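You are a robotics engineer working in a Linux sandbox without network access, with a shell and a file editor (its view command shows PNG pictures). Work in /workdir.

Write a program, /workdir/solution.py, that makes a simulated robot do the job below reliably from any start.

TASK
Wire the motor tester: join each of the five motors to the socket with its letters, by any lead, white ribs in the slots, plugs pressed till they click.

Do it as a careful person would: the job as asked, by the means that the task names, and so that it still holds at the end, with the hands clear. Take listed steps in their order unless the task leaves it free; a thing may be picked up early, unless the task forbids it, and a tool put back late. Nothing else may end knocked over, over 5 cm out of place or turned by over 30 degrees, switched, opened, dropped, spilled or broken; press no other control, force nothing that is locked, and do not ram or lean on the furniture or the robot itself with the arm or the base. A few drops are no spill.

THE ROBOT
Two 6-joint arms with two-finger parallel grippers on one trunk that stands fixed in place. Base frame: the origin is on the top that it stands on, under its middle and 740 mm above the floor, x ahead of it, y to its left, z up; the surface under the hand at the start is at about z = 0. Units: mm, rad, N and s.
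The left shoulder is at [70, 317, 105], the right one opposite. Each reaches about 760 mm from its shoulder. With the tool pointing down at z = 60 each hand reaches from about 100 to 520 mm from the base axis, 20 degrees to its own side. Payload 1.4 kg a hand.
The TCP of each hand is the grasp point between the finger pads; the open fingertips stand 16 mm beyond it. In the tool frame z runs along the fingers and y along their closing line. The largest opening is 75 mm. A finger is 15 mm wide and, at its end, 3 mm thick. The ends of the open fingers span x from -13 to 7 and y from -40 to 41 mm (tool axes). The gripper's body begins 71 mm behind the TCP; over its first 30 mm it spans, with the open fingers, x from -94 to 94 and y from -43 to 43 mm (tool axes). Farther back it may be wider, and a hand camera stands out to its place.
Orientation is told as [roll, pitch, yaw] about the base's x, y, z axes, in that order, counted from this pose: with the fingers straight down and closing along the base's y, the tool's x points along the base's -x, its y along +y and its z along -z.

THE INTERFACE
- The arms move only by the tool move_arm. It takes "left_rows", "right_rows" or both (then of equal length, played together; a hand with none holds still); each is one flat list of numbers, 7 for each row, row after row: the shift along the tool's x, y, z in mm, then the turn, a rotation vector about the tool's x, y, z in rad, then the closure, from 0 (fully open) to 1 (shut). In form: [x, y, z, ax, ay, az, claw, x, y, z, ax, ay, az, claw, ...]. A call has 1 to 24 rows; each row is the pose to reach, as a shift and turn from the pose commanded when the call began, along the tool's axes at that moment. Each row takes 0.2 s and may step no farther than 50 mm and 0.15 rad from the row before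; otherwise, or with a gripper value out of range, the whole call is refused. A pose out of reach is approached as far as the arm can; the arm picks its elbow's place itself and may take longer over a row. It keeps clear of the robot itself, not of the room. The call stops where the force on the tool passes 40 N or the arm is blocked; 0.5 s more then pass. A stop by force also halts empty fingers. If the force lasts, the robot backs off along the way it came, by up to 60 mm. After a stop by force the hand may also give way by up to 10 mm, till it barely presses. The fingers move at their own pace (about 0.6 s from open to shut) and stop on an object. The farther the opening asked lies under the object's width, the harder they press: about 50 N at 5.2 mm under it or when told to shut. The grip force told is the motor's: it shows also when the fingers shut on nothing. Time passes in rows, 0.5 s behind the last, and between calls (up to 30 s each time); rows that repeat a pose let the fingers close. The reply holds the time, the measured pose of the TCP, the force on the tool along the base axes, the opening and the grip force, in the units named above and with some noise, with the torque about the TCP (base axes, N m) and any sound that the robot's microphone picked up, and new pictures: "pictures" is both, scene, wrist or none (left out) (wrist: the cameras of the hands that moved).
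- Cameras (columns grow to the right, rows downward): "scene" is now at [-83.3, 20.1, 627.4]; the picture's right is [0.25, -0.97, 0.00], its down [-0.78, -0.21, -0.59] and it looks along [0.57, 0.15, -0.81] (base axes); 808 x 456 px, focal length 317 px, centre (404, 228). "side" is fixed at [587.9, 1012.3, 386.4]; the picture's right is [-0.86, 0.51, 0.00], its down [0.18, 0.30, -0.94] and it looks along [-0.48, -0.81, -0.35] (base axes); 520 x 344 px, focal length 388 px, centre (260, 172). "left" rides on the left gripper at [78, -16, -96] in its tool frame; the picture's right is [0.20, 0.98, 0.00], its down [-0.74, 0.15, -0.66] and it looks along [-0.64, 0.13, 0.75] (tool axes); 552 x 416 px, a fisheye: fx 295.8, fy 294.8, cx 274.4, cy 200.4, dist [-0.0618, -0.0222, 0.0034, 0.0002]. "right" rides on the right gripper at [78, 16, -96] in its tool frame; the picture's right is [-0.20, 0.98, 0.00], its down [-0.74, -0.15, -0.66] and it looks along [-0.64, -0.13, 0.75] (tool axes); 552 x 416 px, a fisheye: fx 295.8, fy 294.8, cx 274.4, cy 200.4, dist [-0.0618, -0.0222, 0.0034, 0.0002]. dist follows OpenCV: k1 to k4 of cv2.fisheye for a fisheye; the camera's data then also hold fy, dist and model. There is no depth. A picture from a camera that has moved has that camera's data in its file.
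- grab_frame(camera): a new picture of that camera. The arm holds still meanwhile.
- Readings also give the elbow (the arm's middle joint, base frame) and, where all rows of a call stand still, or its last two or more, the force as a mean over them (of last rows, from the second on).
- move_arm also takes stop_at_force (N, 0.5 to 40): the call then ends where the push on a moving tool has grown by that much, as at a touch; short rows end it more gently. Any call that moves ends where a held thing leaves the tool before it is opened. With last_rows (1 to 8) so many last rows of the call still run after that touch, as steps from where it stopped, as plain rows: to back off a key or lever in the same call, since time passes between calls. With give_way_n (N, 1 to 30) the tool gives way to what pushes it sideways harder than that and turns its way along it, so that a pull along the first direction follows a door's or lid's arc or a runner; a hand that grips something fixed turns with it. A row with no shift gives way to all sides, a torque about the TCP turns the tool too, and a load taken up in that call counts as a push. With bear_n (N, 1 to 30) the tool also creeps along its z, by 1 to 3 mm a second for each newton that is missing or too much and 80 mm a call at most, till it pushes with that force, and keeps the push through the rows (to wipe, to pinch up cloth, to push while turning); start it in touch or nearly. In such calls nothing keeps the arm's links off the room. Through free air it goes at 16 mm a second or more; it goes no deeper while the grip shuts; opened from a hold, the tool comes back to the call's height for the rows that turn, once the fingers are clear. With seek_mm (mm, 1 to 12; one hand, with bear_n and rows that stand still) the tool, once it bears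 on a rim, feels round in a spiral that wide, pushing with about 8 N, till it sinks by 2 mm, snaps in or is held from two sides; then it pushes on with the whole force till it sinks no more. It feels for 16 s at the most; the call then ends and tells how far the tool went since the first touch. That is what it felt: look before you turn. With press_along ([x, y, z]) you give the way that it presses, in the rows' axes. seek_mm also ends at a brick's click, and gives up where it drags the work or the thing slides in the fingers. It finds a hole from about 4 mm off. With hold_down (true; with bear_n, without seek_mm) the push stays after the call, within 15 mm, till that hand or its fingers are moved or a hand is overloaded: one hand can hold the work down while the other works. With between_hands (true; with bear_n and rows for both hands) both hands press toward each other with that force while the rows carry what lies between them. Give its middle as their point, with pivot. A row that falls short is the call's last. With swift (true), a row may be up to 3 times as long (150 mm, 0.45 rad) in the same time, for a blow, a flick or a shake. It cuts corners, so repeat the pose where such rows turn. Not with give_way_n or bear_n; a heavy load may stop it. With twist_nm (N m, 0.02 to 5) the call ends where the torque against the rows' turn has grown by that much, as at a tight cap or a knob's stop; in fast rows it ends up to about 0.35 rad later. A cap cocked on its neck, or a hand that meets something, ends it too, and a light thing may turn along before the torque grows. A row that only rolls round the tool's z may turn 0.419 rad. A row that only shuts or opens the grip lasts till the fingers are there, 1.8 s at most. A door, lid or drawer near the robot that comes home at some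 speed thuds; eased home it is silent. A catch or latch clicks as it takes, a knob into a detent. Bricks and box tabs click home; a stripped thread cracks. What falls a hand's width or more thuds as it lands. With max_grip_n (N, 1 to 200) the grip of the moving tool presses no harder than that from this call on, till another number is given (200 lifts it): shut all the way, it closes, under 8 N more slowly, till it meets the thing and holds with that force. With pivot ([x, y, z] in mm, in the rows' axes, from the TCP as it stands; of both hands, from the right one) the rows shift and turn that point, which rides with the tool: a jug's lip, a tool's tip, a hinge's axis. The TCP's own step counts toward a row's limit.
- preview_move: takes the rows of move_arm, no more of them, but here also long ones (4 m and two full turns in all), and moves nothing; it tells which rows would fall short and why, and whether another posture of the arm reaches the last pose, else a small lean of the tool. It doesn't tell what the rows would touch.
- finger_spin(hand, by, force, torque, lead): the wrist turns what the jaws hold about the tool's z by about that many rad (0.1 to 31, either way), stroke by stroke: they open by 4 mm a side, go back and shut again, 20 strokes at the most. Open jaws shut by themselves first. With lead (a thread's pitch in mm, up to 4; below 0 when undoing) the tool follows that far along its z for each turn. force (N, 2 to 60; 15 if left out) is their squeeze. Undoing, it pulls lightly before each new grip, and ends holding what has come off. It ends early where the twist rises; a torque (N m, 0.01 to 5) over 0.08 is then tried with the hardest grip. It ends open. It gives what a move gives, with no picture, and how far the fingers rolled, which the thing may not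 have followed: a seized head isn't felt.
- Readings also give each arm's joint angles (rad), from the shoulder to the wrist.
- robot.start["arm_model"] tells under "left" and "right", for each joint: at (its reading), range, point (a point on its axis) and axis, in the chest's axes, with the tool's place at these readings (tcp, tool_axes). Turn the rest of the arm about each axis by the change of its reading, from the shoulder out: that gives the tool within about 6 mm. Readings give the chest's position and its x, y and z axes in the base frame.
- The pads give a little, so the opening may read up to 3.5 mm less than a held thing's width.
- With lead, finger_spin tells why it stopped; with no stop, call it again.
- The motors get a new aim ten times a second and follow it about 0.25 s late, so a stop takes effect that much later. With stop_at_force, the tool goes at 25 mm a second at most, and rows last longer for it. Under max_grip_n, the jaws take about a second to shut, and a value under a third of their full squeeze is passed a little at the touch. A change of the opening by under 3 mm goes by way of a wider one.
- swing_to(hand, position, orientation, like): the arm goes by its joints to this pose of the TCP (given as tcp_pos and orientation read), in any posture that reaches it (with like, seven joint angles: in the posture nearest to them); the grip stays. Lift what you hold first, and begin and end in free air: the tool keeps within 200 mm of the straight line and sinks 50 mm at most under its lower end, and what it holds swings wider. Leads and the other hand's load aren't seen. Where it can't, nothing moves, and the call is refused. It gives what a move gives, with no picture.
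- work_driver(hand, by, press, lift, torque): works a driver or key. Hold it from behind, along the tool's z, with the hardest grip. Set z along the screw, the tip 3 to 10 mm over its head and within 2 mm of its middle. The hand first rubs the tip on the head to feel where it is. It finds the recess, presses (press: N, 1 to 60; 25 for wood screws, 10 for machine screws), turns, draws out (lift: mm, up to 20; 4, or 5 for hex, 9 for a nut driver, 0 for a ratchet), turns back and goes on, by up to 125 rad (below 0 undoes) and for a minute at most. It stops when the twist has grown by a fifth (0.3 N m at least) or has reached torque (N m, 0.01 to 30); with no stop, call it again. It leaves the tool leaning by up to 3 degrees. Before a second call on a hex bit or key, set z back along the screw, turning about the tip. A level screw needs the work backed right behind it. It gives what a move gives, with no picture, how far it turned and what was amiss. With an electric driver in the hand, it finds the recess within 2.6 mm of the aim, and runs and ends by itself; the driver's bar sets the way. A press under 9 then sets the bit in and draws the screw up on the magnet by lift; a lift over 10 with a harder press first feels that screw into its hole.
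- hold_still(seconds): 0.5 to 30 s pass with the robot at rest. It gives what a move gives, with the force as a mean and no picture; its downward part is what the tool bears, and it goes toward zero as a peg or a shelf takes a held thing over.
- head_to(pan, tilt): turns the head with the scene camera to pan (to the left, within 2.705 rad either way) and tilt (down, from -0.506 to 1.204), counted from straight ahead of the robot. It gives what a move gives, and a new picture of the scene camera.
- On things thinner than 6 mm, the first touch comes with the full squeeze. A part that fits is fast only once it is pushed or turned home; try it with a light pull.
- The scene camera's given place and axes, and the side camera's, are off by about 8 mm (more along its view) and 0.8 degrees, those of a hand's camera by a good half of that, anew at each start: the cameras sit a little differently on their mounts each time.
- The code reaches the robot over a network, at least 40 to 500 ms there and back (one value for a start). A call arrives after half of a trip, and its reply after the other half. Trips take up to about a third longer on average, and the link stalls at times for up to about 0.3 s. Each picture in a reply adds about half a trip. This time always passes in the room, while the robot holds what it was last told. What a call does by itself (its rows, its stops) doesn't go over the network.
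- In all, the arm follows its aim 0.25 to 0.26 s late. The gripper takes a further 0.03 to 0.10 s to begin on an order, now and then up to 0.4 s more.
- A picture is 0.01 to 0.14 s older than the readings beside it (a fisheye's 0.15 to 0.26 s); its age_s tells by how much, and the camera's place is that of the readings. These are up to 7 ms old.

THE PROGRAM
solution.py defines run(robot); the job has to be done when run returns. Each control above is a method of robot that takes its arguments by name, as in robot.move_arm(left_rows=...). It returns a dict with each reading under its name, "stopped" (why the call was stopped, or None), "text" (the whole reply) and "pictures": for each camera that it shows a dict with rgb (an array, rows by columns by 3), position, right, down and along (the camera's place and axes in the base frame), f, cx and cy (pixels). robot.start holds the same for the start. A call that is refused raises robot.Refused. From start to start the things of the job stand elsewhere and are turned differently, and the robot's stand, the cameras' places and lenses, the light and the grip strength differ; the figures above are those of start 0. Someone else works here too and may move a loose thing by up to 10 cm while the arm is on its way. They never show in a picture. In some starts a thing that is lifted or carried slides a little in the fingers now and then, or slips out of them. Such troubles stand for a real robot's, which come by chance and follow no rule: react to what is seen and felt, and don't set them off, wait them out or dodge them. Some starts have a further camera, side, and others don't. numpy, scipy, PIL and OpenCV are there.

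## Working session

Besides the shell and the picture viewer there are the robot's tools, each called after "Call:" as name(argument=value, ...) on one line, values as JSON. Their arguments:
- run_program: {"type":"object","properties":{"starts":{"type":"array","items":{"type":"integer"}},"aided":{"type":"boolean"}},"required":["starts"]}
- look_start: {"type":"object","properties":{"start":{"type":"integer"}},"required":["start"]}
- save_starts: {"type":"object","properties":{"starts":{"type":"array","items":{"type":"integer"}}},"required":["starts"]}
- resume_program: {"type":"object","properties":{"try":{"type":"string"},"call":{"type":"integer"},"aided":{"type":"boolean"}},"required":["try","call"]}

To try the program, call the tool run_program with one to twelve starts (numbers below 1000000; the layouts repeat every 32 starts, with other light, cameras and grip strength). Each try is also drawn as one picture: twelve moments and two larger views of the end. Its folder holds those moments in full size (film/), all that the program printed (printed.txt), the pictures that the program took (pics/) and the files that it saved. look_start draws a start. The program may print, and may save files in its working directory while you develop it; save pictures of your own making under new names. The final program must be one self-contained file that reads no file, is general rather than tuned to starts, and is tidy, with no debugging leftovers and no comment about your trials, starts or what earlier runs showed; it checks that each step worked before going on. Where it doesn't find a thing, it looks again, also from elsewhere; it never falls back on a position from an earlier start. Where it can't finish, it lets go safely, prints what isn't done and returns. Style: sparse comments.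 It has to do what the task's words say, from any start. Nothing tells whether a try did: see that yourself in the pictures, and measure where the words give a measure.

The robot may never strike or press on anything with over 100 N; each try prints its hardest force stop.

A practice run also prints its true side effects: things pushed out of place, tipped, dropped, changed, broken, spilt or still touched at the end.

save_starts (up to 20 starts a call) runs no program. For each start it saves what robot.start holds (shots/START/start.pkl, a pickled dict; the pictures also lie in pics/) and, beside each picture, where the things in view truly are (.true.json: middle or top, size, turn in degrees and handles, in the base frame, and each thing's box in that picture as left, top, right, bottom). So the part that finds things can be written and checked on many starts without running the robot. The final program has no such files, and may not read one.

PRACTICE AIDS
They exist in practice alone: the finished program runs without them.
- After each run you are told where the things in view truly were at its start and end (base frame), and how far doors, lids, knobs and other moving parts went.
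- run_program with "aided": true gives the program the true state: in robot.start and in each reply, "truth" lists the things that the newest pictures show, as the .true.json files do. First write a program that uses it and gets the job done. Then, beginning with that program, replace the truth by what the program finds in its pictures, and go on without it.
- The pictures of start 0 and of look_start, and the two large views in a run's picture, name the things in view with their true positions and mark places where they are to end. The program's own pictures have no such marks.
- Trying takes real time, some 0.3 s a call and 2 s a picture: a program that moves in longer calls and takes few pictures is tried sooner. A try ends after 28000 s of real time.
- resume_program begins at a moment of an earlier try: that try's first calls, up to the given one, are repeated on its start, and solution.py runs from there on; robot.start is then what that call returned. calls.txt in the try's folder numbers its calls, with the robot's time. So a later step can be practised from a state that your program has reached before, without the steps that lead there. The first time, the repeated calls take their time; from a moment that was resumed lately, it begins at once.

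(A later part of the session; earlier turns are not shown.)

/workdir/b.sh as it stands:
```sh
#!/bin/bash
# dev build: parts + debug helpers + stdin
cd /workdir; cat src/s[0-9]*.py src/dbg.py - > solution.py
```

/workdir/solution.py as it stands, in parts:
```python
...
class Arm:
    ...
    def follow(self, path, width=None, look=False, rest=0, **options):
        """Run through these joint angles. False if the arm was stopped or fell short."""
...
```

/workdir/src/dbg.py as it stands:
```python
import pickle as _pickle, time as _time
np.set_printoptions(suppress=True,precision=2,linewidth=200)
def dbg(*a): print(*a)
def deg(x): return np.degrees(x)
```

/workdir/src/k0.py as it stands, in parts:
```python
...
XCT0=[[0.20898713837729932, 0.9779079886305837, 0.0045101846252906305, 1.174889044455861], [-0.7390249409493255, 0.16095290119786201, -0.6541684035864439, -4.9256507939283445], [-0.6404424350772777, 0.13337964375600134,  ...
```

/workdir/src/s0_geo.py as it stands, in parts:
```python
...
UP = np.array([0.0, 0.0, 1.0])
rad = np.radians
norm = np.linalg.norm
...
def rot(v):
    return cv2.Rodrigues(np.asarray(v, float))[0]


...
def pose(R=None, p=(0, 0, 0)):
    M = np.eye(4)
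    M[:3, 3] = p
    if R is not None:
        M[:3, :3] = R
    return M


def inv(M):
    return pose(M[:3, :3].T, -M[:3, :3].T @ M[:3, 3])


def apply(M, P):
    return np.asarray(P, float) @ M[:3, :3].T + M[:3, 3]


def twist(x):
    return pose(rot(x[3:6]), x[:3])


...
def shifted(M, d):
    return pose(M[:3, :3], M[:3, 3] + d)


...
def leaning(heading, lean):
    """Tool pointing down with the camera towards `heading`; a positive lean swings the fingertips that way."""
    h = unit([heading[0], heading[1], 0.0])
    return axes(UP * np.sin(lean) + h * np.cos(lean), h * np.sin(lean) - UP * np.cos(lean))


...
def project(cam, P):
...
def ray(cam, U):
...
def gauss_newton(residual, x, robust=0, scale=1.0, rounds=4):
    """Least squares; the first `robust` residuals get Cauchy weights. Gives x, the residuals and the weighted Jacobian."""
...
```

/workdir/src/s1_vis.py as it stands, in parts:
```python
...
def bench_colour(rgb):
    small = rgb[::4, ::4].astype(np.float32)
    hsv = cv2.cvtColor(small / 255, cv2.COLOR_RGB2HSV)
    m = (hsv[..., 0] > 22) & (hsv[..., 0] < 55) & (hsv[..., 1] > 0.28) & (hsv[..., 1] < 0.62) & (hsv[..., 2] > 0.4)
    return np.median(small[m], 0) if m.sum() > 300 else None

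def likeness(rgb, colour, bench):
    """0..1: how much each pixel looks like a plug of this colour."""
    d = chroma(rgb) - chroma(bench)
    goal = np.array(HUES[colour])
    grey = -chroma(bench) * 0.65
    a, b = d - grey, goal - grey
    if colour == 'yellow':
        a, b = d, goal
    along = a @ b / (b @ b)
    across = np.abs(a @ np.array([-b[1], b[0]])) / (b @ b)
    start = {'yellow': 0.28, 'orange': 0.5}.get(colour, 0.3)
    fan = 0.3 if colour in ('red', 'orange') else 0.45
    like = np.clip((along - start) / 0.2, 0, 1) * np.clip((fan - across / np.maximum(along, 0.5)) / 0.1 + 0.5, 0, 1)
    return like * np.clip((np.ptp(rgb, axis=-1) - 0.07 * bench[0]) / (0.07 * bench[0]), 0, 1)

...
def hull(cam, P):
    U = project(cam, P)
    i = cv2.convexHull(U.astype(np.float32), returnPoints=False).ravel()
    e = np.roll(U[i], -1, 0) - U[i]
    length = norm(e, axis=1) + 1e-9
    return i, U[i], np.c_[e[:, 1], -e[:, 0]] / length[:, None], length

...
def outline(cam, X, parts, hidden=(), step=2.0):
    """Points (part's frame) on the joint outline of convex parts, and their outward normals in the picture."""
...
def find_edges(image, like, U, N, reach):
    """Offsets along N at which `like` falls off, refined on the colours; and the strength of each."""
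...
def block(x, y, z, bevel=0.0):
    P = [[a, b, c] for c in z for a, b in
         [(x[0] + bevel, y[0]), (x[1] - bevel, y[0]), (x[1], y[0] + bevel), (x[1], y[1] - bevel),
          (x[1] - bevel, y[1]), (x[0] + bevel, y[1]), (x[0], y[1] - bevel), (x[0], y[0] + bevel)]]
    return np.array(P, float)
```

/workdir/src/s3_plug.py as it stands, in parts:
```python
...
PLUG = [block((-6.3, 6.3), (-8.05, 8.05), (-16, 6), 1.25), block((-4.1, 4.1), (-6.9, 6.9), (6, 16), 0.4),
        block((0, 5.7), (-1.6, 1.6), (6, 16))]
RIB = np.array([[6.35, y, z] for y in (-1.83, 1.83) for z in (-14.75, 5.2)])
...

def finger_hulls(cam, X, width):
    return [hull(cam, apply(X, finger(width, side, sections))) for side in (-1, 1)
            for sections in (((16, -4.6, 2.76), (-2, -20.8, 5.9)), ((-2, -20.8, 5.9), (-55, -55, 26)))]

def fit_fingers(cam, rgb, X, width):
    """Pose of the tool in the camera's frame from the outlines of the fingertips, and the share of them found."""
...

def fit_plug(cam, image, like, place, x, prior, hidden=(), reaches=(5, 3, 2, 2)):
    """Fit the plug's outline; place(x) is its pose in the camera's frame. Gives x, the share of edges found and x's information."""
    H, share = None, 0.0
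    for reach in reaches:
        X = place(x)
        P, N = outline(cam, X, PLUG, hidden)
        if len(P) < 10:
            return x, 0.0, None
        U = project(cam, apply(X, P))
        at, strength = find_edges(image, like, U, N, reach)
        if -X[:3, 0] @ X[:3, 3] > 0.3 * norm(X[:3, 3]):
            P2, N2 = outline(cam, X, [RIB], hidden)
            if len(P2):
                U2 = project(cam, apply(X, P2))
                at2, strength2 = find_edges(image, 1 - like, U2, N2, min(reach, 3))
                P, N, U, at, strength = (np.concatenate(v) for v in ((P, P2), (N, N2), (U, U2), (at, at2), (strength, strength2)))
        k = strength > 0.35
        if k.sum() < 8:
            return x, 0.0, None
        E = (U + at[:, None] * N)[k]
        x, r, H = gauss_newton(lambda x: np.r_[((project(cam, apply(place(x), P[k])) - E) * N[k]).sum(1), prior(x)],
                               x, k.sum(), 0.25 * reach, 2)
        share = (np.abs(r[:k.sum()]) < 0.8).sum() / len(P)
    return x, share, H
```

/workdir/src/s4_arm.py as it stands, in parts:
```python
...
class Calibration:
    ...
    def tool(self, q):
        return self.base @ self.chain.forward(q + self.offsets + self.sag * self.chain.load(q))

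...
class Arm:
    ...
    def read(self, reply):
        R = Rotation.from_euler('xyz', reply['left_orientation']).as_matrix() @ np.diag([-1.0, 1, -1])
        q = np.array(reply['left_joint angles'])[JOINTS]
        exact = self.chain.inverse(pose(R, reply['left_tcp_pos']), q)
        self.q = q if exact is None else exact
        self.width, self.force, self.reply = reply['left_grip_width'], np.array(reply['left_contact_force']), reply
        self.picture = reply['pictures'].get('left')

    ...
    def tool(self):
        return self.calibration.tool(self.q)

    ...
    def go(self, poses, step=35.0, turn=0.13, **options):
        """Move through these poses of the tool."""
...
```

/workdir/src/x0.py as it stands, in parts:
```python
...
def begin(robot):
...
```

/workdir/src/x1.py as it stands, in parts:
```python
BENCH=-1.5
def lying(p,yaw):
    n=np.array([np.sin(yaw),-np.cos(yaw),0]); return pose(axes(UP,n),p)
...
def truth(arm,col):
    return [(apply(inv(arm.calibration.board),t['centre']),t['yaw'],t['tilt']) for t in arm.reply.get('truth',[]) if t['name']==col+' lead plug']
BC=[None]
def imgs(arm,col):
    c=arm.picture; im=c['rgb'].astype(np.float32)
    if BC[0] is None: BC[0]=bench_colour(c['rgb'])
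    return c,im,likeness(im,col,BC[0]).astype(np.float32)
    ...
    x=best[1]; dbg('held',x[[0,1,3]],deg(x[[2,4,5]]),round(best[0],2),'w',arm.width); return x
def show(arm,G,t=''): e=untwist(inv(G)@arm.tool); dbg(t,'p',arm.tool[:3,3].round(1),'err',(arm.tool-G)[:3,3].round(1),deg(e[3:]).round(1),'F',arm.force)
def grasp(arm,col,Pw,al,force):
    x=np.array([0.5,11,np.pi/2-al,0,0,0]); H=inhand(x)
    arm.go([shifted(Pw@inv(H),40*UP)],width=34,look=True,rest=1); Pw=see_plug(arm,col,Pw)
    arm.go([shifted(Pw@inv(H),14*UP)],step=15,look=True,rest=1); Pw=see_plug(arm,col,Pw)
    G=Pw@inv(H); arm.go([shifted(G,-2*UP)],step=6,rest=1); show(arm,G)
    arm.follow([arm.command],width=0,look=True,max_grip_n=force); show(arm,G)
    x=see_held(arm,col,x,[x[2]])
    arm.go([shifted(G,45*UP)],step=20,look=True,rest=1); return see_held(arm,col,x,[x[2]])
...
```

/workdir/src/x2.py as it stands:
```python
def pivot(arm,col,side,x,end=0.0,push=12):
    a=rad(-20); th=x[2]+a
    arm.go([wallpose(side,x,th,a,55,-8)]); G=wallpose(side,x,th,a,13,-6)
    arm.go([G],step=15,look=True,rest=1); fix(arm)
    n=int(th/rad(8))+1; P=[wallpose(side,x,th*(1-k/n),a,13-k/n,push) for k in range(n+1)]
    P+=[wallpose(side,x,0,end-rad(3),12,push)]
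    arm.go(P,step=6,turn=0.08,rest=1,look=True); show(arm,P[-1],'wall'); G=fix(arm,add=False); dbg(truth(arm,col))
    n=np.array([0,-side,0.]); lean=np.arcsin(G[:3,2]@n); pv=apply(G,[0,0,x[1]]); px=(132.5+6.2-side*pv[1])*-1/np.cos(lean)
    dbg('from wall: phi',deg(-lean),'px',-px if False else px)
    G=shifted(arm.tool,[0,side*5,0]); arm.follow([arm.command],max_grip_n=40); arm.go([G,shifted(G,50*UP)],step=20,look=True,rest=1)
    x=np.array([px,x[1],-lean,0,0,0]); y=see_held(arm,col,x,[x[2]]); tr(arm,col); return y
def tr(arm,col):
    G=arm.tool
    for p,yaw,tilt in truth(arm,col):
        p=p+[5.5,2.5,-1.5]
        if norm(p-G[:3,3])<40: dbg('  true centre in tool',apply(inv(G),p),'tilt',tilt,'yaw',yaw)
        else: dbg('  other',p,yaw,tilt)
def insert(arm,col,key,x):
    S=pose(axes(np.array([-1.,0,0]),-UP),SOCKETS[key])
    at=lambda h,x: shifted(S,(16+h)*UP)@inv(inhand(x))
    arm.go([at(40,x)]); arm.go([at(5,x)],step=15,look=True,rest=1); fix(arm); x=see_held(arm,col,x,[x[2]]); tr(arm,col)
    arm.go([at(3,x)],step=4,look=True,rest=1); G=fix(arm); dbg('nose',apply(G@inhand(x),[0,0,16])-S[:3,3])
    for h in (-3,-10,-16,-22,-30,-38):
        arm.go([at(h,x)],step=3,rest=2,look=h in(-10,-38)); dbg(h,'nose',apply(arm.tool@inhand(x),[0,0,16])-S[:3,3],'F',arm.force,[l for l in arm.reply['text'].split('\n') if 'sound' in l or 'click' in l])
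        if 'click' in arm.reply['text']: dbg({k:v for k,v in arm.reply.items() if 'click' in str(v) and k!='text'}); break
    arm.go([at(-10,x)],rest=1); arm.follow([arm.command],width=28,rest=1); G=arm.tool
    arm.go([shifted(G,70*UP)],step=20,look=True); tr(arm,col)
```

View /workdir/v/a.png

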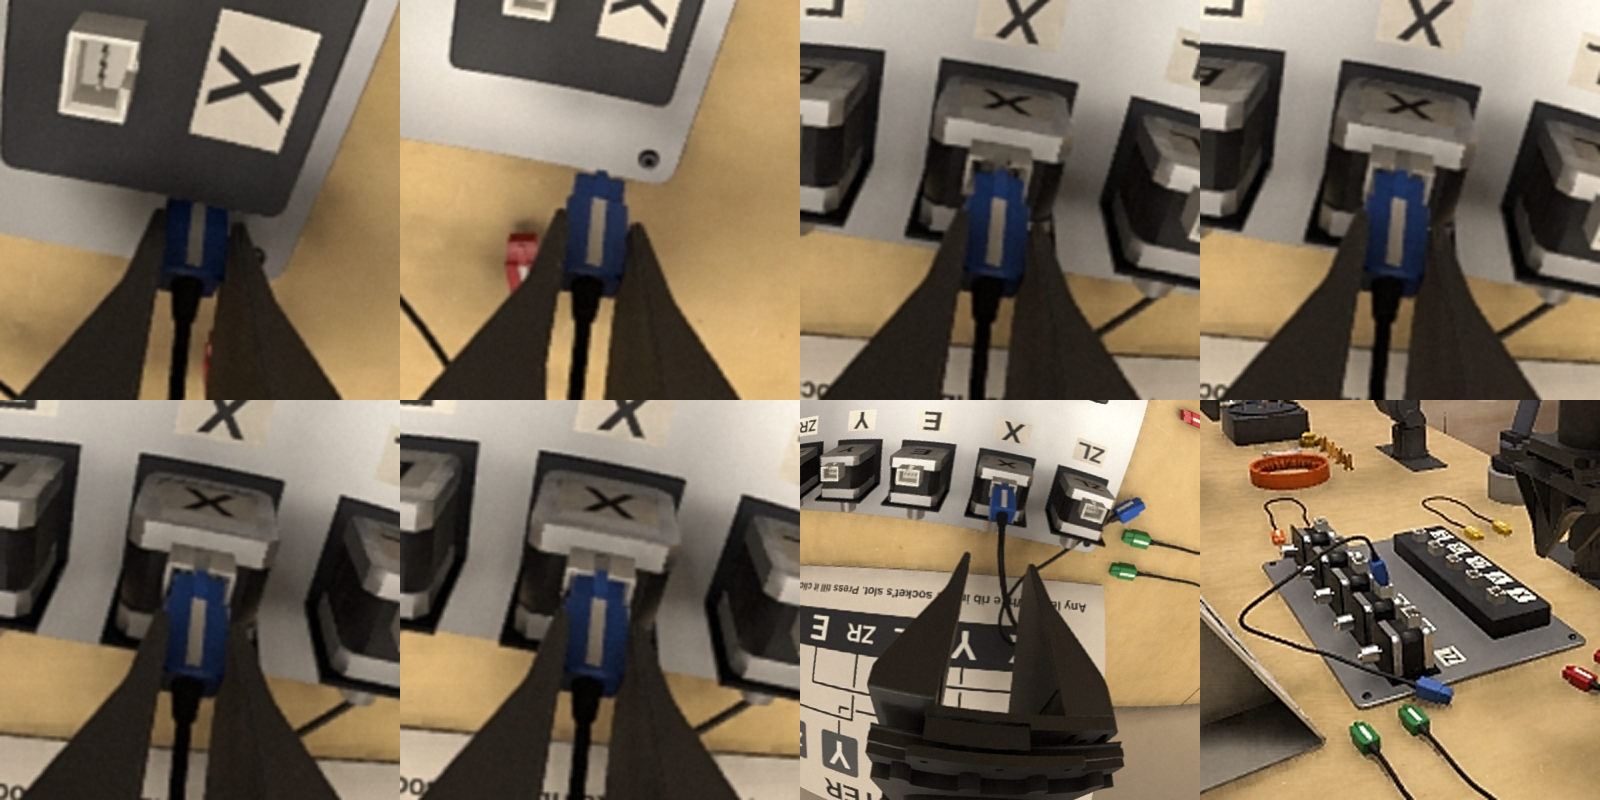

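```bash
cd /workdir
python3 - <<'EOF'
s=open('/workdir/src/s3_plug.py').read()
s=s[:s.index('def fit_plug')]
s=s.replace("RIB = ","RELIEF = block((-2.8, 2.8), (-2.8, 2.8), (-26, -16), 1.5)\nRIB = ")
s+='''
class View:
    """A picture with the pose of its camera and the outlines of what hides part of it."""

    def __init__(self, cam, C, bench, hidden=()):
        self.cam, self.C, self.X, self.bench, self.hidden = cam, C, inv(C), bench, hidden
        self.image, self.likes = cam['rgb'].astype(np.float32), {}

    def like(self, colour):
        if colour not in self.likes:
            self.likes[colour] = likeness(self.image, colour, self.bench).astype(np.float32)
        return self.likes[colour]

    def pixels(self, P):
        return project(self.cam, apply(self.X, P))

    def plug_edges(self, colour, P, reach):
        """Points on the plug's outline and its rib's, their normals, the pixels found for them, and which way they grow."""
        X, like, found = self.X @ P, self.like(colour), []
        facing = -X[:3, 0] @ X[:3, 3] > 0.3 * norm(X[:3, 3])
        for parts, inside, grow in [(PLUG, like, 1)] + [([RIB], 1 - like, 0)] * int(facing):
            points, N = outline(self.cam, X, parts, self.hidden)
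            if len(points):
                U = project(self.cam, apply(X, points))
                at, strength = find_edges(self.image, inside, U, N, reach if grow else min(reach, 3))
                found.append(np.c_[points, N, U + at[:, None] * N, np.full(len(at), grow)][strength > 0.35])
        return np.concatenate(found + [np.zeros((0, 8))])

    def plug_match(self, colour, P):
        """0..1: how well the picture shows a plug of this colour with the pose P."""
        X, S = self.X @ P, 3
        U = project(self.cam, apply(X, np.concatenate(PLUG + [RELIEF])))
        low, high = np.maximum(U.min(0) - 6, 0).astype(int), np.minimum(U.max(0) + 7, self.image.shape[1::-1]).astype(int)
        if (high - low).min() < 8:
            return 0.0

        def mask(outlines):
            m = np.zeros(((high - low) * S)[::-1], np.uint8)
            for U in outlines:
                cv2.fillConvexPoly(m, np.int32(((U - low + 0.5) * S - 0.5) * 16), 255, shift=4)
            return cv2.resize(m, tuple(high - low), interpolation=cv2.INTER_AREA) / 255.0
        body, rib, relief = (mask(hull(self.cam, apply(X, V))[1] for V in parts) for parts in (PLUG, [RIB], [RELIEF]))
        rib *= -X[:3, 0] @ apply(X, RIB[0]) > 0
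        if X[:3, 2] @ apply(X, [0, 0, -16]) > 0:
            body *= 1 - relief
        relief *= 1 - body
        shown = 1 - mask(h[1] for h in self.hidden)
        box = slice(low[1], high[1]), slice(low[0], high[0])
        like, want = self.like(colour)[box] * shown, body * (1 - rib) * shown
        near = cv2.dilate(np.uint8(body > 0.5), np.ones((9, 9), np.uint8))
        weight = near + 2 * cv2.dilate(rib, np.ones((3, 3)))
        overlap = (np.minimum(like, want) * weight).sum() / ((np.maximum(like, want) * weight).sum() + 20)
        dark = self.image[box].max(-1) < 0.42 * self.bench[0]
        return overlap * (0.85 + 0.15 * ((dark * relief * shown).sum() + 2) / ((relief * shown).sum() + 4))


def fit_plug(views, colour, place, x, prior, reaches=(6, 3, 2, 2)):
    """Fit x so that a plug with the pose place(x) lies on its edges in the views. Gives x and how well it matches."""
    x = np.r_[x, 0]
    for reach in reaches:
        edges = [v.plug_edges(colour, place(x[:-1]), reach) for v in views]
        count = sum(len(e) for e in edges)
        if count < 10:
            return x[:-1], 0.0

        def residual(x):
            P = place(x[:-1])
            gaps = [((v.pixels(apply(P, e[:, :3])) - e[:, 5:7]) * e[:, 3:5]).sum(1) + x[-1] * e[:, 7] for v, e in zip(views, edges)]
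            return np.concatenate(gaps + [prior(x[:-1]), x[-1:] * 2])
        x = gauss_newton(residual, x, count, 0.25 * reach, 2)[0]
    fit_plug.grow = x[-1]  # dbg
    return x[:-1], np.mean([v.plug_match(colour, place(x[:-1])) for v in views])


'''
open('/workdir/src/s3_plug.py','w').write(s)
EOF
cat > dev.py <<'EOF'
import glob,json,pickle,sys
for f in sorted(glob.glob('/workdir/src/s[0-9]*.py'))+['/workdir/src/dbg.py']: exec(compile(open(f).read(),f,'exec'))
def load(p):
    p=p.replace('.png','')
    c=json.load(open(p+'.json')); c['rgb']=cv2.cvtColor(cv2.imread(p+'.png'),cv2.COLOR_BGR2RGB); return c
def mosaic(ims,n,out='/workdir/v/a.png'):
    h=max(i.shape[0] for i in ims); w=max(i.shape[1] for i in ims); M=np.zeros(((len(ims)+n-1)//n*h,n*w,3),np.uint8)
    for k,i in enumerate(ims):
        if i.ndim==2: i=cv2.cvtColor(i,cv2.COLOR_GRAY2BGR)
        M[k//n*h:k//n*h+i.shape[0],k%n*w:k%n*w+i.shape[1]]=i
    cv2.imwrite(out,M)
def draw(v,P,r=45,s=4,text='',parts=None):
    m=v.pixels(P[:3,3]).round().astype(int); im=cv2.copyMakeBorder(v.cam['rgb'][...,::-1],r,r,r,r,0); m=np.clip(m,0,np.array(v.cam['rgb'].shape[1::-1])-1)
    t=cv2.resize(im[m[1]:m[1]+2*r,m[0]:m[0]+2*r],None,fx=s,fy=s,interpolation=cv2.INTER_CUBIC); X=v.X@P
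    for V in parts or PLUG+[RELIEF]+[RIB]*int(-X[:3,0]@X[:3,3]>0):
        h=hull(v.cam,apply(X,V)); cv2.polylines(t,[np.int32(((h[1]-m+r+.5)*s-.5)*16)],True,(0,255,255),1,cv2.LINE_AA,4)
    cv2.putText(t,text,(3,14),0,.5,(255,255,255),1); return t
EOF
cat > t5.py <<'EOF'
from dev import *
exec(open('src/k0.py').read()); XCT=np.array(XCT0)
def inhand(x,k=0):
    R=rot([0,x[2],0])@rot([x[4],0,0])@rot([0,0,k*np.pi/2+x[5]])
    return pose(R,np.array([x[0],x[3],x[1]])+10*R[:,2])
fs=sorted(glob.glob('runs/014_start0/pics/*left.png')); ims=[]
c=load(fs[2]); bench=bench_colour(c['rgb']); print(bench)
mx=np.max([load(f)['rgb'] for f in fs[1:5]],0); XCT,sh=fit_fingers(c,mx,XCT,30.0); print(inv(XCT)[:3,3])
for f in [fs[9],fs[-7],fs[-6],fs[-5]]:
    c=load(f); v=View(c,inv(XCT),bench,finger_hulls(c,XCT,15.5)); res=[]; t=_time.time()
    for ph in rad([-15,0,15,30,50,75]):
        m=np.array([-2,12,ph,0,0,0])
        x,sc=fit_plug([v],'blue',inhand,m,lambda x:(x-m)*[.2,.3,.5,1.5,10,10]); res.append((sc,x,fit_plug.grow))
        print(f[-12:],deg(ph),x[[0,1,3]],deg(x[[2,4,5]]),round(sc,3),round(fit_plug.grow,2))
    sc,x,g=max(res,key=lambda r:r[0]); ims.append(draw(v,inhand(x),text=f'{deg(x[2]):.0f} {sc:.2f}')); print(_time.time()-t)
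    ims.append(cv2.resize(np.uint8(v.like('blue')[100:220,220:340]*255),None,fx=3,fy=3))
mosaic(ims,4)
EOF
python3 t5.py
```

```text
[216. 177. 119.]
[  79.67  -17.44 -102.87]Traceback (most recent call last):
  File "/workdir/t5.py", line 10, in <module>
    c=load(f); v=View(c,inv(XCT),bench,finger_hulls(c,XCT,15.5)); res=[]; t=_time.time()
                                                                            ^^^^^
NameError: name '_time' is not defined
```

View /workdir/v/a.png

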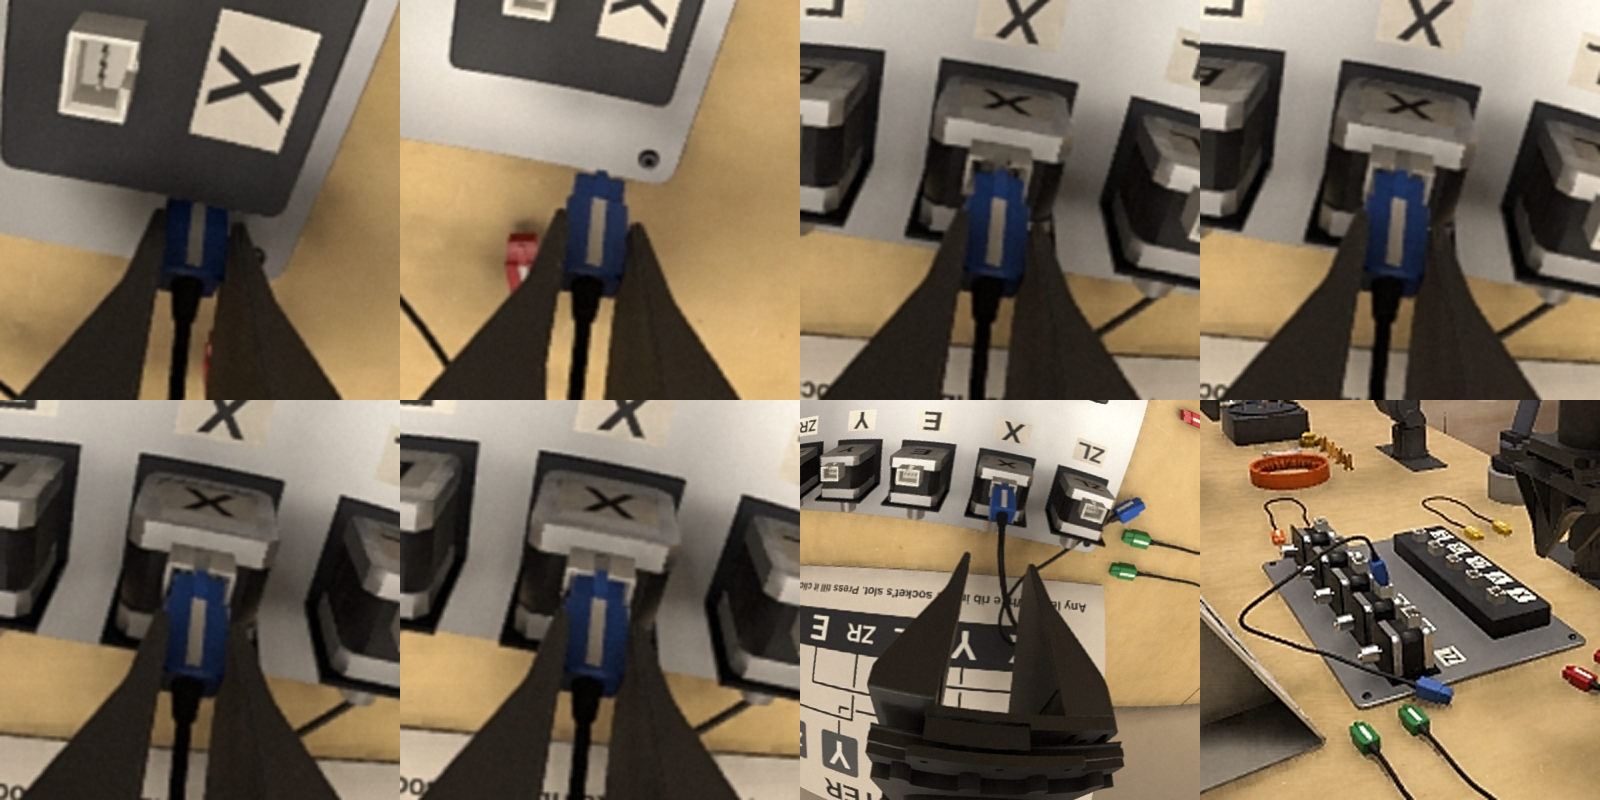

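```bash
cd /workdir && sed -i 's/^import glob,json,pickle,sys/import glob,json,pickle,sys,time/' dev.py && sed -i 's/_time.time/time.time/g' t5.py && python3 t5.py
```

```text
[216. 177. 119.]
[  79.67  -17.44 -102.87]
015_left.png -14.999999999999998 [-0.73 12.41  0.  ] [-24.02   0.06  -0.71] 0.503 -0.0
015_left.png 0.0 [3.48 9.07 0.32] [-6.01 -5.09 -1.84] 0.621 0.63
015_left.png 14.999999999999998 [3.48 9.35 0.29] [ 0.57 -5.64 -2.32] 0.649 0.66
015_left.png 29.999999999999996 [-1.74 13.5   0.44] [69.61  0.22 -1.39] 0.883 -0.43
015_left.png 50.0 [-1.06 11.83  0.27] [62.68 -0.51 -1.88] 0.875 -0.34
015_left.png 75.0 [-1.75 13.51  0.44] [69.77  0.22 -1.37] 0.884 -0.43
0.12470436096191406
022_left.png -14.999999999999998 [-0.69 15.04 -0.18] [-11.99  -3.41  -1.9 ] 0.516 -0.31
022_left.png 0.0 [-5.62 13.2   0.09] [19.9  -0.57 -1.37] 0.52 -0.72
022_left.png 14.999999999999998 [-5.64 13.19  0.1 ] [20.08 -0.56 -1.44] 0.519 -0.73
022_left.png 29.999999999999996 [-3.12 15.35  0.17] [45.9   2.87 -3.51] 0.41 -0.65
022_left.png 50.0 [-3.52 15.87 -0.45] [45.92  3.56  3.3 ] 0.404 -0.51
022_left.png 75.0 [-0.01 15.18 -0.08] [89.03  6.92 -0.77] 0.408 -0.08
0.1256113052368164
025_left.png -14.999999999999998 [-0.51 14.92 -0.31] [-11.95  -4.33  -1.33] 0.588 -0.1
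025_left.png 0.0 [-4.61 12.71 -0.15] [16.2  -0.57 -0.39] 0.627 -0.2
025_left.png 14.999999999999998 [-4.66 12.83 -0.22] [16.19 -0.52  0.32] 0.627 -0.21
025_left.png 29.999999999999996 [-3.02 15.16 -0.02] [45.08  2.6  -2.37] 0.468 -0.46
025_left.png 50.0 [-3.   15.15  0.  ] [44.87  2.49 -2.7 ] 0.468 -0.48
025_left.png 75.0 [-0.21 14.76  0.27] [87.23  6.25 -4.73] 0.458 -0.23
0.1229548454284668
026_left.png -14.999999999999998 [-0.8  15.29 -0.37] [-11.85  -4.12  -0.34] 0.618 -0.19
026_left.png 0.0 [-5.11 12.57 -0.16] [20.36 -0.48 -0.31] 0.662 -0.26
026_left.png 14.999999999999998 [-1.13 16.25 -0.32] [ 3.32 -2.89 -1.1 ] 0.632 -0.28
026_left.png 29.999999999999996 [-3.13 15.39 -0.  ] [44.38  2.56 -2.24] 0.504 -0.49
026_left.png 50.0 [-3.23 15.49 -0.04] [44.72  2.61 -1.73] 0.506 -0.49
026_left.png 75.0 [ 0.41 14.13  0.29] [88.31  6.35 -5.89] 0.487 -0.1
0.12168645858764648
```

View /workdir/v/a.png

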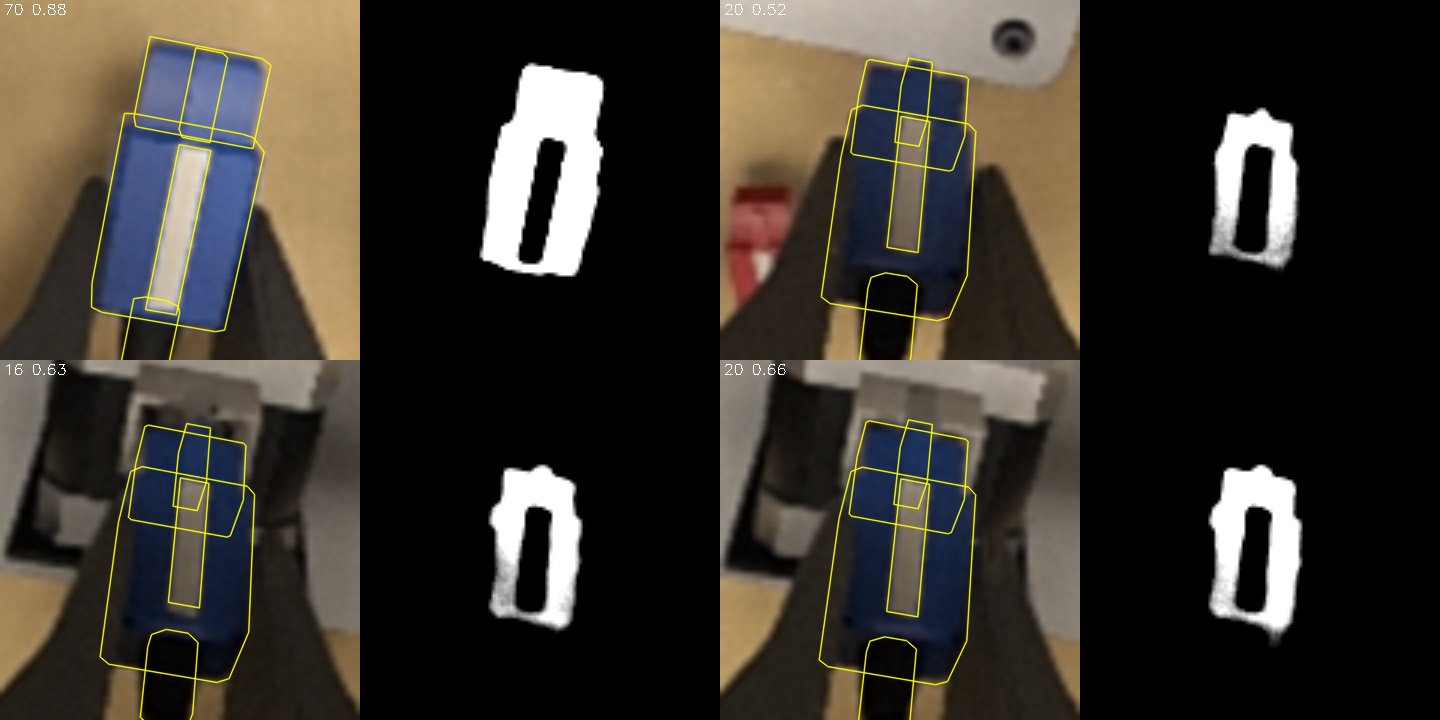

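```bash
cd /workdir && python3 - <<'EOF'
s=open('src/s1_vis.py').read()
s=s.replace("np.clip((np.ptp(rgb, axis=-1) - 0.07 * bench[0]) / (0.07 * bench[0]), 0, 1)","np.clip(np.ptp(rgb, axis=-1) / (0.035 * bench[0]) - 1, 0, 1)")
open('src/s1_vis.py','w').write(s)
s=open('src/s3_plug.py').read()
s=s.replace("""        weight = near + 2 * cv2.dilate(rib, np.ones((3, 3)))
""","""        light = self.image[box].max(-1) / self.bench[0]
        weight = (near + 2 * cv2.dilate(rib, np.ones((3, 3)))) * np.clip(light / 0.08 - 1, 0.2, 1)
""").replace("""        dark = self.image[box].max(-1) < 0.42 * self.bench[0]
""","").replace("((dark * relief","(((light < 0.42) * relief").replace("def finger_hulls(cam, X, width):","def finger_hulls(cam, X, width, sides=(-1, 1)):").replace("for side in (-1, 1)\n            for sections","for side in sides\n            for sections")
open('src/s3_plug.py','w').write(s)
s=open('src/x1.py').read()
a=s.index('def imgs'); b=s.index('def show')
s=s[:a]+'''def view(arm,C,sides=(-1,1)):
    c=arm.picture
    if BC[0] is None: BC[0]=bench_colour(c['rgb'])
    return View(c,C,BC[0],finger_hulls(c,inv(arm.calibration.mount),arm.width,sides))
def see_plug(arm,col,Pw):
    v=view(arm,arm.tool@arm.calibration.mount); X=v.X@Pw
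    n,lab,st,cen=cv2.connectedComponentsWithStats(cv2.morphologyEx((v.like(col)>.5).astype(np.uint8),cv2.MORPH_CLOSE,np.ones((7,7))))
    k=min([i for i in range(1,n) if st[i,4]>150],key=lambda i:norm(cen[i]-project(v.cam,X[:3,3])))
    X[:3,3]=ray(v.cam,cen[k])*norm(X[:3,3]); P0=v.C@X; C=v.C
    x,sh=fit_plug([v],col,lambda x:P0@twist(x),np.zeros(6),lambda x:x*[.02,.02,.02,2,30,30])
    P=P0@twist(x); v=P[:3,3]-C[:3,3]; s=(BENCH+6.2-C[2,3])/v[2]; dbg('plug',P[:3,3],P[:3,2],P[:3,0],round(sh,2),'scale',round(s,3),round(fit_plug.grow,2)); P[:3,3]=C[:3,3]+v*s; return P
def see_held(arm,col,x0,phis,k=0):
    v=view(arm,arm.calibration.mount,(-1,)); res=[]
    for ph in phis:
        m=np.array([x0[0],x0[1],ph,0,0,0])
        res.append(fit_plug([v],col,lambda x:inhand(x,k),m,lambda x:(x-m)*[.2,.3,.5,1.5,10,10])+(fit_plug.grow,))
    x,sc,g=max(res,key=lambda r:r[1]); dbg('held',x[[0,1,3]],deg(x[[2,4,5]]),round(sc,2),round(g,2),'w',arm.width,arm.reply['left_finger_force'],[(round(deg(r[0][2])),round(r[1],2).item()) for r in res]); return x
'''+s[b:]
s=s.replace("x=np.array([0.5,11,np.pi/2-al,0,0,0])","x=np.array([2.5,11,np.pi/2-al,0,0,0])")
open('src/x1.py','w').write(s)
s=open('src/x2.py').read()
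a=s.index("    n=np.array([0,-side,0.]); lean"); b=s.index('def tr(')
s=s[:a]+'''    dbg('lean',deg(np.arcsin(G[:3,2]@[0,-side,0])),arm.reply['left_finger_force'])
    G=shifted(arm.tool,[0,side*5,0]); arm.go([G,shifted(G,50*UP)],step=20,look=True,rest=1)
    y=see_held(arm,col,[-3,12],rad([-15,0,15,30,45])); tr(arm,col); return y
'''+s[b:]
s=s.replace("13,-6)","15,-6)").replace("13-k/n","15").replace("end-rad(3),12,push","end+rad(4),15,push").replace("push=12","push=20")
s=s.replace("arm.go([at(40,x)]);","arm.go([at(40,x)],max_grip_n=50);")
open('src/x2.py','w').write(s)
EOF
cat src/x0.py src/x1.py src/x2.py - <<'EOF' | ./b.sh
def run(robot):
    arm=begin(robot); c=arm.calibration
    arm.go([pose(leaning([0,-1],0),[-20,230,100])],look=True); T=truth(arm,'blue')
    p,yaw,_=min(T,key=lambda t:t[0][0])
    x=grasp(arm,'blue',lying(p,rad(yaw)),rad(20),3); x=np.array([0,12,rad(70),0,0,0]); tr(arm,'blue')
    x=pivot(arm,'blue',1,x)
    insert(arm,'blue',('box',0),x)
    arm.go([pose(leaning([0,-1],0),[-20,260,160])],look=True); robot.grab_frame(camera='side'); robot.grab_frame(camera='scene')
EOF
```

```text
(no output)
```

Call:
run_program(starts=[0], aided=true)

```text
start 0: the program crashed; ended at 41 s after 15 calls; force stops 0; side effects: none; picture: runs/015_start0/film.png
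truly, at the start (base frame, mm): red-plugged lead middle [182.0, 601.0, 3.0]; red lead plug middle [186.0, 494.0, 6.0], turned 14.0 degrees; red lead plug middle [229.0, 504.0, 6.0], turned 14.0 degrees; blue-plugged lead middle [299.0, 609.0, 3.0]; blue lead plug middle [278.0, 503.0, 6.0], turned 0.0 degrees; blue lead plug middle [322.0, 503.0, 6.0], turned 0.0 degrees; green-plugged lead middle [399.0, 597.0, 3.0]; green lead plug middle [386.0, 489.0, 6.0], turned 5.0 degrees; green lead plug middle [430.0, 493.0, 6.0], turned 5.0 degrees; yellow-plugged lead middle [126.0, 26.0, 3.0]; yellow lead plug middle [103.0, 132.0, 6.0], turned -179.0 degrees; yellow lead plug middle [147.0, 132.0, 6.0], turned -179.0 degrees; orange-plugged lead middle [343.0, -84.0, 3.0]; orange lead plug middle [336.0, 24.0, 6.0], turned 172.0 degrees; orange lead plug middle [380.0, 18.0, 6.0], turned 172.0 degrees; ring gear middle [290.0, -265.0, 14.0], turned -90.0 degrees
truly, at the end (base frame, mm): red-plugged lead middle [182.0, 601.0, 3.0]; red lead plug middle [186.0, 494.0, 6.0], turned 14.0 degrees; red lead plug middle [229.0, 504.0, 6.0], turned 14.0 degrees; blue-plugged lead middle [299.0, 609.0, 3.0]; blue lead plug middle [278.0, 503.0, 6.0], turned 0.0 degrees; blue lead plug middle [322.0, 503.0, 6.0], turned 0.0 degrees; green-plugged lead middle [399.0, 597.0, 3.0]; green lead plug middle [386.0, 489.0, 6.0], turned 5.0 degrees; green lead plug middle [430.0, 493.0, 6.0], turned 5.0 degrees; yellow-plugged lead middle [126.0, 26.0, 3.0]; yellow lead plug middle [103.0, 132.0, 6.0], turned -179.0 degrees; yellow lead plug middle [147.0, 132.0, 6.0], turned -179.0 degrees; orange-plugged lead middle [343.0, -84.0, 3.0]; orange lead plug middle [336.0, 24.0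, 6.0], turned 172.0 degrees; orange lead plug middle [380.0, 18.0, 6.0], turned 172.0 degrees; ring gear middle [290.0, -265.0, 14.0], turned -90.0 degrees
fingers 1.0 [  79.32  -17.23 -101.41]
  board n 18 innov [-9.72  4.95 -0.19] [ 0.08 -1.06 -2.45]
  board n 18 innov [ 1.66 -4.62 -0.45] [ 0.04 -0.05 -0.13]
no board
  board n 18 innov [ 0.25 -0.82 -0.1 ] [ 0.22 -0.11 -0.04]
[-1.83  5.09  4.32] [0.02 0.53 0.11] [  0.17   7.81 -22.19 -32.47  -6.38  41.38]
plug [-20.67 235.08   2.05] [ 0.01 -1.   -0.01] [ 0.01 -0.01  1.  ] 0.87 scale 0.985 0.12
plug [-19.9  234.54   2.9 ] [ 0.01 -1.   -0.02] [ 0.04 -0.02  1.  ] 0.89 scale 0.988 0.06
 p [-19.4 250.2  17.9] err [0.1 0.1 3.4] [ 0.3  0.  -0.1] F [-1.6  2.3  5.9]
 p [-19.1 250.1  18.1] err [ 0.4 -0.1  3.6] [ 0.4  0.1 -0.1] F [-0.9  1.6  5. ]
held [ 1.25 12.98  0.74] [61.37 -2.08 -1.57] 0.86 -0.31 w 27.4 1.9 [(61, 0.86)]
held [ 1.28 13.61 -0.6 ] [8.26 7.1  1.67] 0.22 0.22 w 11.0 0.0 [(8, 0.22)]
  other [-20.5 233.5   4.5] 0.0 90
  other [ 23.5 233.5   4.5] 0.0 90
  board n 4 innov [ 1.79  0.75 -0.23] [-0.14  0.24  0.01]
wall p [-86.4 118.   52.4] err [-1.4 -1.  -0.5] [-0.3  0.1  0.1] F [-1.3 -1.5 -0.8]
  board n 10 innov [0.22 0.12 0.56] [-0.33 -0.24  0.18]
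[(array([-26., 231.,   6.]), 0.0, 90), (array([ 18., 231.,   6.]), 0.0, 90)]
lean 3.8435975440363617 9.6
Traceback (most recent call last):
  File "solution.py", line 697, in run
    x=pivot(arm,'blue',1,x)
  File "solution.py", line 675, in pivot
    y=see_held(arm,col,[-3,12],rad([-15,0,15,30,45])); tr(arm,col); return y
  File "solution.py", line 641, in see_held
    x,sc,g=max(res,key=lambda r:r[1]); dbg('held',x[[0,1,3]],deg(x[[2,4,5]]),round(sc,2),round(g,2),'w',arm.width,arm.reply['left_finger_force'],[(round(deg(r[0][2])),round(r[1],2).item()) for r in res]); return x
                                                                                                                                                                       ^^^^^^^^^^^^^^^^^^
AttributeError: 'float' object has no attribute 'item'
```

```bash
cd /workdir && python3 - <<'EOF'
s=open('src/x1.py').read()
s=s.replace("arm.follow([arm.command],width=0,look=True,max_grip_n=force); show(arm,G)","""for k in range(5):
        w=arm.width; arm.follow([arm.command],width=0,rest=1,max_grip_n=force); dbg('w',arm.width,arm.reply['left_finger_force'],arm.reply['clock'])
        if k and abs(arm.width-w)<0.5: break
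    arm.follow([arm.command],look=True)""").replace("round(r[1],2).item()","round(float(r[1]),2)")
open('src/x1.py','w').write(s)
EOF
sed -n '/^def run/,$p' solution.py > /tmp/r.py; cat src/x0.py src/x1.py src/x2.py /tmp/r.py | ./b.sh
```

```text
(no output)
```

Call:
run_program(starts=[0], aided=true)

```text
start 0: the program ran to its end; ended at 69 s after 32 calls; force stops 0; side effects: none; picture: runs/016_start0/film.png
truly, at the start (base frame, mm): red-plugged lead middle [182.0, 601.0, 3.0]; red lead plug middle [186.0, 494.0, 6.0], turned 14.0 degrees; red lead plug middle [229.0, 504.0, 6.0], turned 14.0 degrees; blue-plugged lead middle [299.0, 609.0, 3.0]; blue lead plug middle [278.0, 503.0, 6.0], turned 0.0 degrees; blue lead plug middle [322.0, 503.0, 6.0], turned 0.0 degrees; green-plugged lead middle [399.0, 597.0, 3.0]; green lead plug middle [386.0, 489.0, 6.0], turned 5.0 degrees; green lead plug middle [430.0, 493.0, 6.0], turned 5.0 degrees; yellow-plugged lead middle [126.0, 26.0, 3.0]; yellow lead plug middle [103.0, 132.0, 6.0], turned -179.0 degrees; yellow lead plug middle [147.0, 132.0, 6.0], turned -179.0 degrees; orange-plugged lead middle [343.0, -84.0, 3.0]; orange lead plug middle [336.0, 24.0, 6.0], turned 172.0 degrees; orange lead plug middle [380.0, 18.0, 6.0], turned 172.0 degrees; ring gear middle [290.0, -265.0, 14.0], turned -90.0 degrees
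truly, at the end (base frame, mm): red-plugged lead middle [182.0, 601.0, 3.0]; red lead plug middle [186.0, 494.0, 6.0], turned 14.0 degrees; red lead plug middle [229.0, 504.0, 6.0], turned 14.0 degrees; blue-plugged lead middle [299.0, 609.0, 3.0]; blue lead plug middle [278.0, 503.0, 6.0], turned 0.0 degrees; blue lead plug middle [322.0, 503.0, 6.0], turned 0.0 degrees; green-plugged lead middle [399.0, 597.0, 3.0]; green lead plug middle [386.0, 489.0, 6.0], turned 5.0 degrees; green lead plug middle [430.0, 493.0, 6.0], turned 5.0 degrees; yellow-plugged lead middle [126.0, 26.0, 3.0]; yellow lead plug middle [103.0, 132.0, 6.0], turned -179.0 degrees; yellow lead plug middle [147.0, 132.0, 6.0], turned -179.0 degrees; orange-plugged lead middle [343.0, -84.0, 3.0]; orange lead plug middle [336.0, 24.0, 6.0], turned 172.0 degrees; orange lead plug middle [380.0, 18.0, 6.0], turned 172.0 degrees; ring gear middle [290.0, -265.0, 14.0], turned -90.0 degrees
fingers 1.0 [  79.38  -17.19 -101.45]
  board n 18 innov [-9.92  5.07 -0.14] [ 0.04 -0.91 -2.6 ]
  board n 18 innov [ 1.71 -5.13 -0.36] [ 0.06 -0.31 -0.05]
no board
  board n 18 innov [ 0.76 -0.42  0.08] [ 0.17 -0.01  0.01]
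[-1.86  4.68  5.27] [-0.01  0.57  0.14] [  0.12   8.83 -19.21 -34.44  -4.67  41.84]
plug [-21.9  234.77   2.06] [ 0.01 -1.   -0.01] [ 0.02 -0.01  1.  ] 0.86 scale 0.985 0.03
plug [-21.01 234.14   2.21] [ 0.   -1.   -0.02] [ 0.04 -0.02  1.  ] 0.89 scale 0.983 0.02
 p [-20.9 249.1  17.5] err [-0.5 -0.5  3. ] [ 0.3  0.  -0.3] F [-0.8  1.5  4.8]
w 28.3 1.7 27.6
w 28.3 2.3 28.6
held [ 0.67 13.93  0.16] [66.7  -1.   -1.63] 0.88 -0.2 w 28.3 1.5 [(67, 0.88)]
held [ 2.54 16.16 -1.71] [68.98  1.68  8.02] 0.27 0.48 w 7.9 0.1 [(69, 0.27)]
  other [-20.5 233.5   4.5] 0.0 90
  other [ 23.5 233.5   4.5] 0.0 90
  board n 4 innov [ 1.64  0.42 -0.5 ] [-0.01  0.3   0.07]
wall p [-86.3 118.8  52.3] err [-1.3 -0.2 -0.6] [-0.3 -0.   0.2] F [-1.2 -2.3 -2. ]
  board n 10 innov [ 0.26 -0.65  0.46] [-0.3  -0.21  0.19]
[(array([-26., 231.,   6.]), 0.0, 90), (array([ 18., 231.,   6.]), 0.0, 90)]
lean 3.790657600479457 0.1
held [-3. 12.  0.] [-15.   0.   0.] 0.0 0.48 w 0.0 0.1 [(-15, 0.0), (0, 0.0), (15, 0.0), (30, 0.0), (45, 0.0)]
  other [-20.5 233.5   4.5] 0.0 90
  other [ 23.5 233.5   4.5] 0.0 90
  board n 18 innov [-0.96 -0.22  0.28] [-0.04 -0.04  0.05]
held [-3. 12.  0.] [-15.   0.   0.] 0.0 0.48 w 0.0 0.1 [(-15, 0.0)]
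  other [-20.5 233.5   4.5] 0.0 90
  other [ 23.5 233.5   4.5] 0.0 90
  board n 18 innov [-0.55 -0.74 -0.08] [-0.04 -0.03  0.29]
nose [ 0.63 -0.18  2.83]
-3 nose [-0.84 -0.54 -3.54] F [ 0.2 -0.1  1.4] []
-10 nose [ -1.21   0.71 -10.85] F [ 0.2 -0.5  1.9] []
-16 nose [ -1.5   -0.38 -16.66] F [-0.8  0.6  0.5] []
-22 nose [ -0.89   0.19 -22.2 ] F [0.5 0.  3.2] []
-30 nose [ -0.28   0.44 -22.58] F [ 5.6 -0.7 10.3] []
-38 nose [  0.6    0.74 -23.17] F [ 6.1  0.9 15.1] []
  other [-20.5 233.5   4.5] 0.0 90
  other [ 23.5 233.5   4.5] 0.0 90
```

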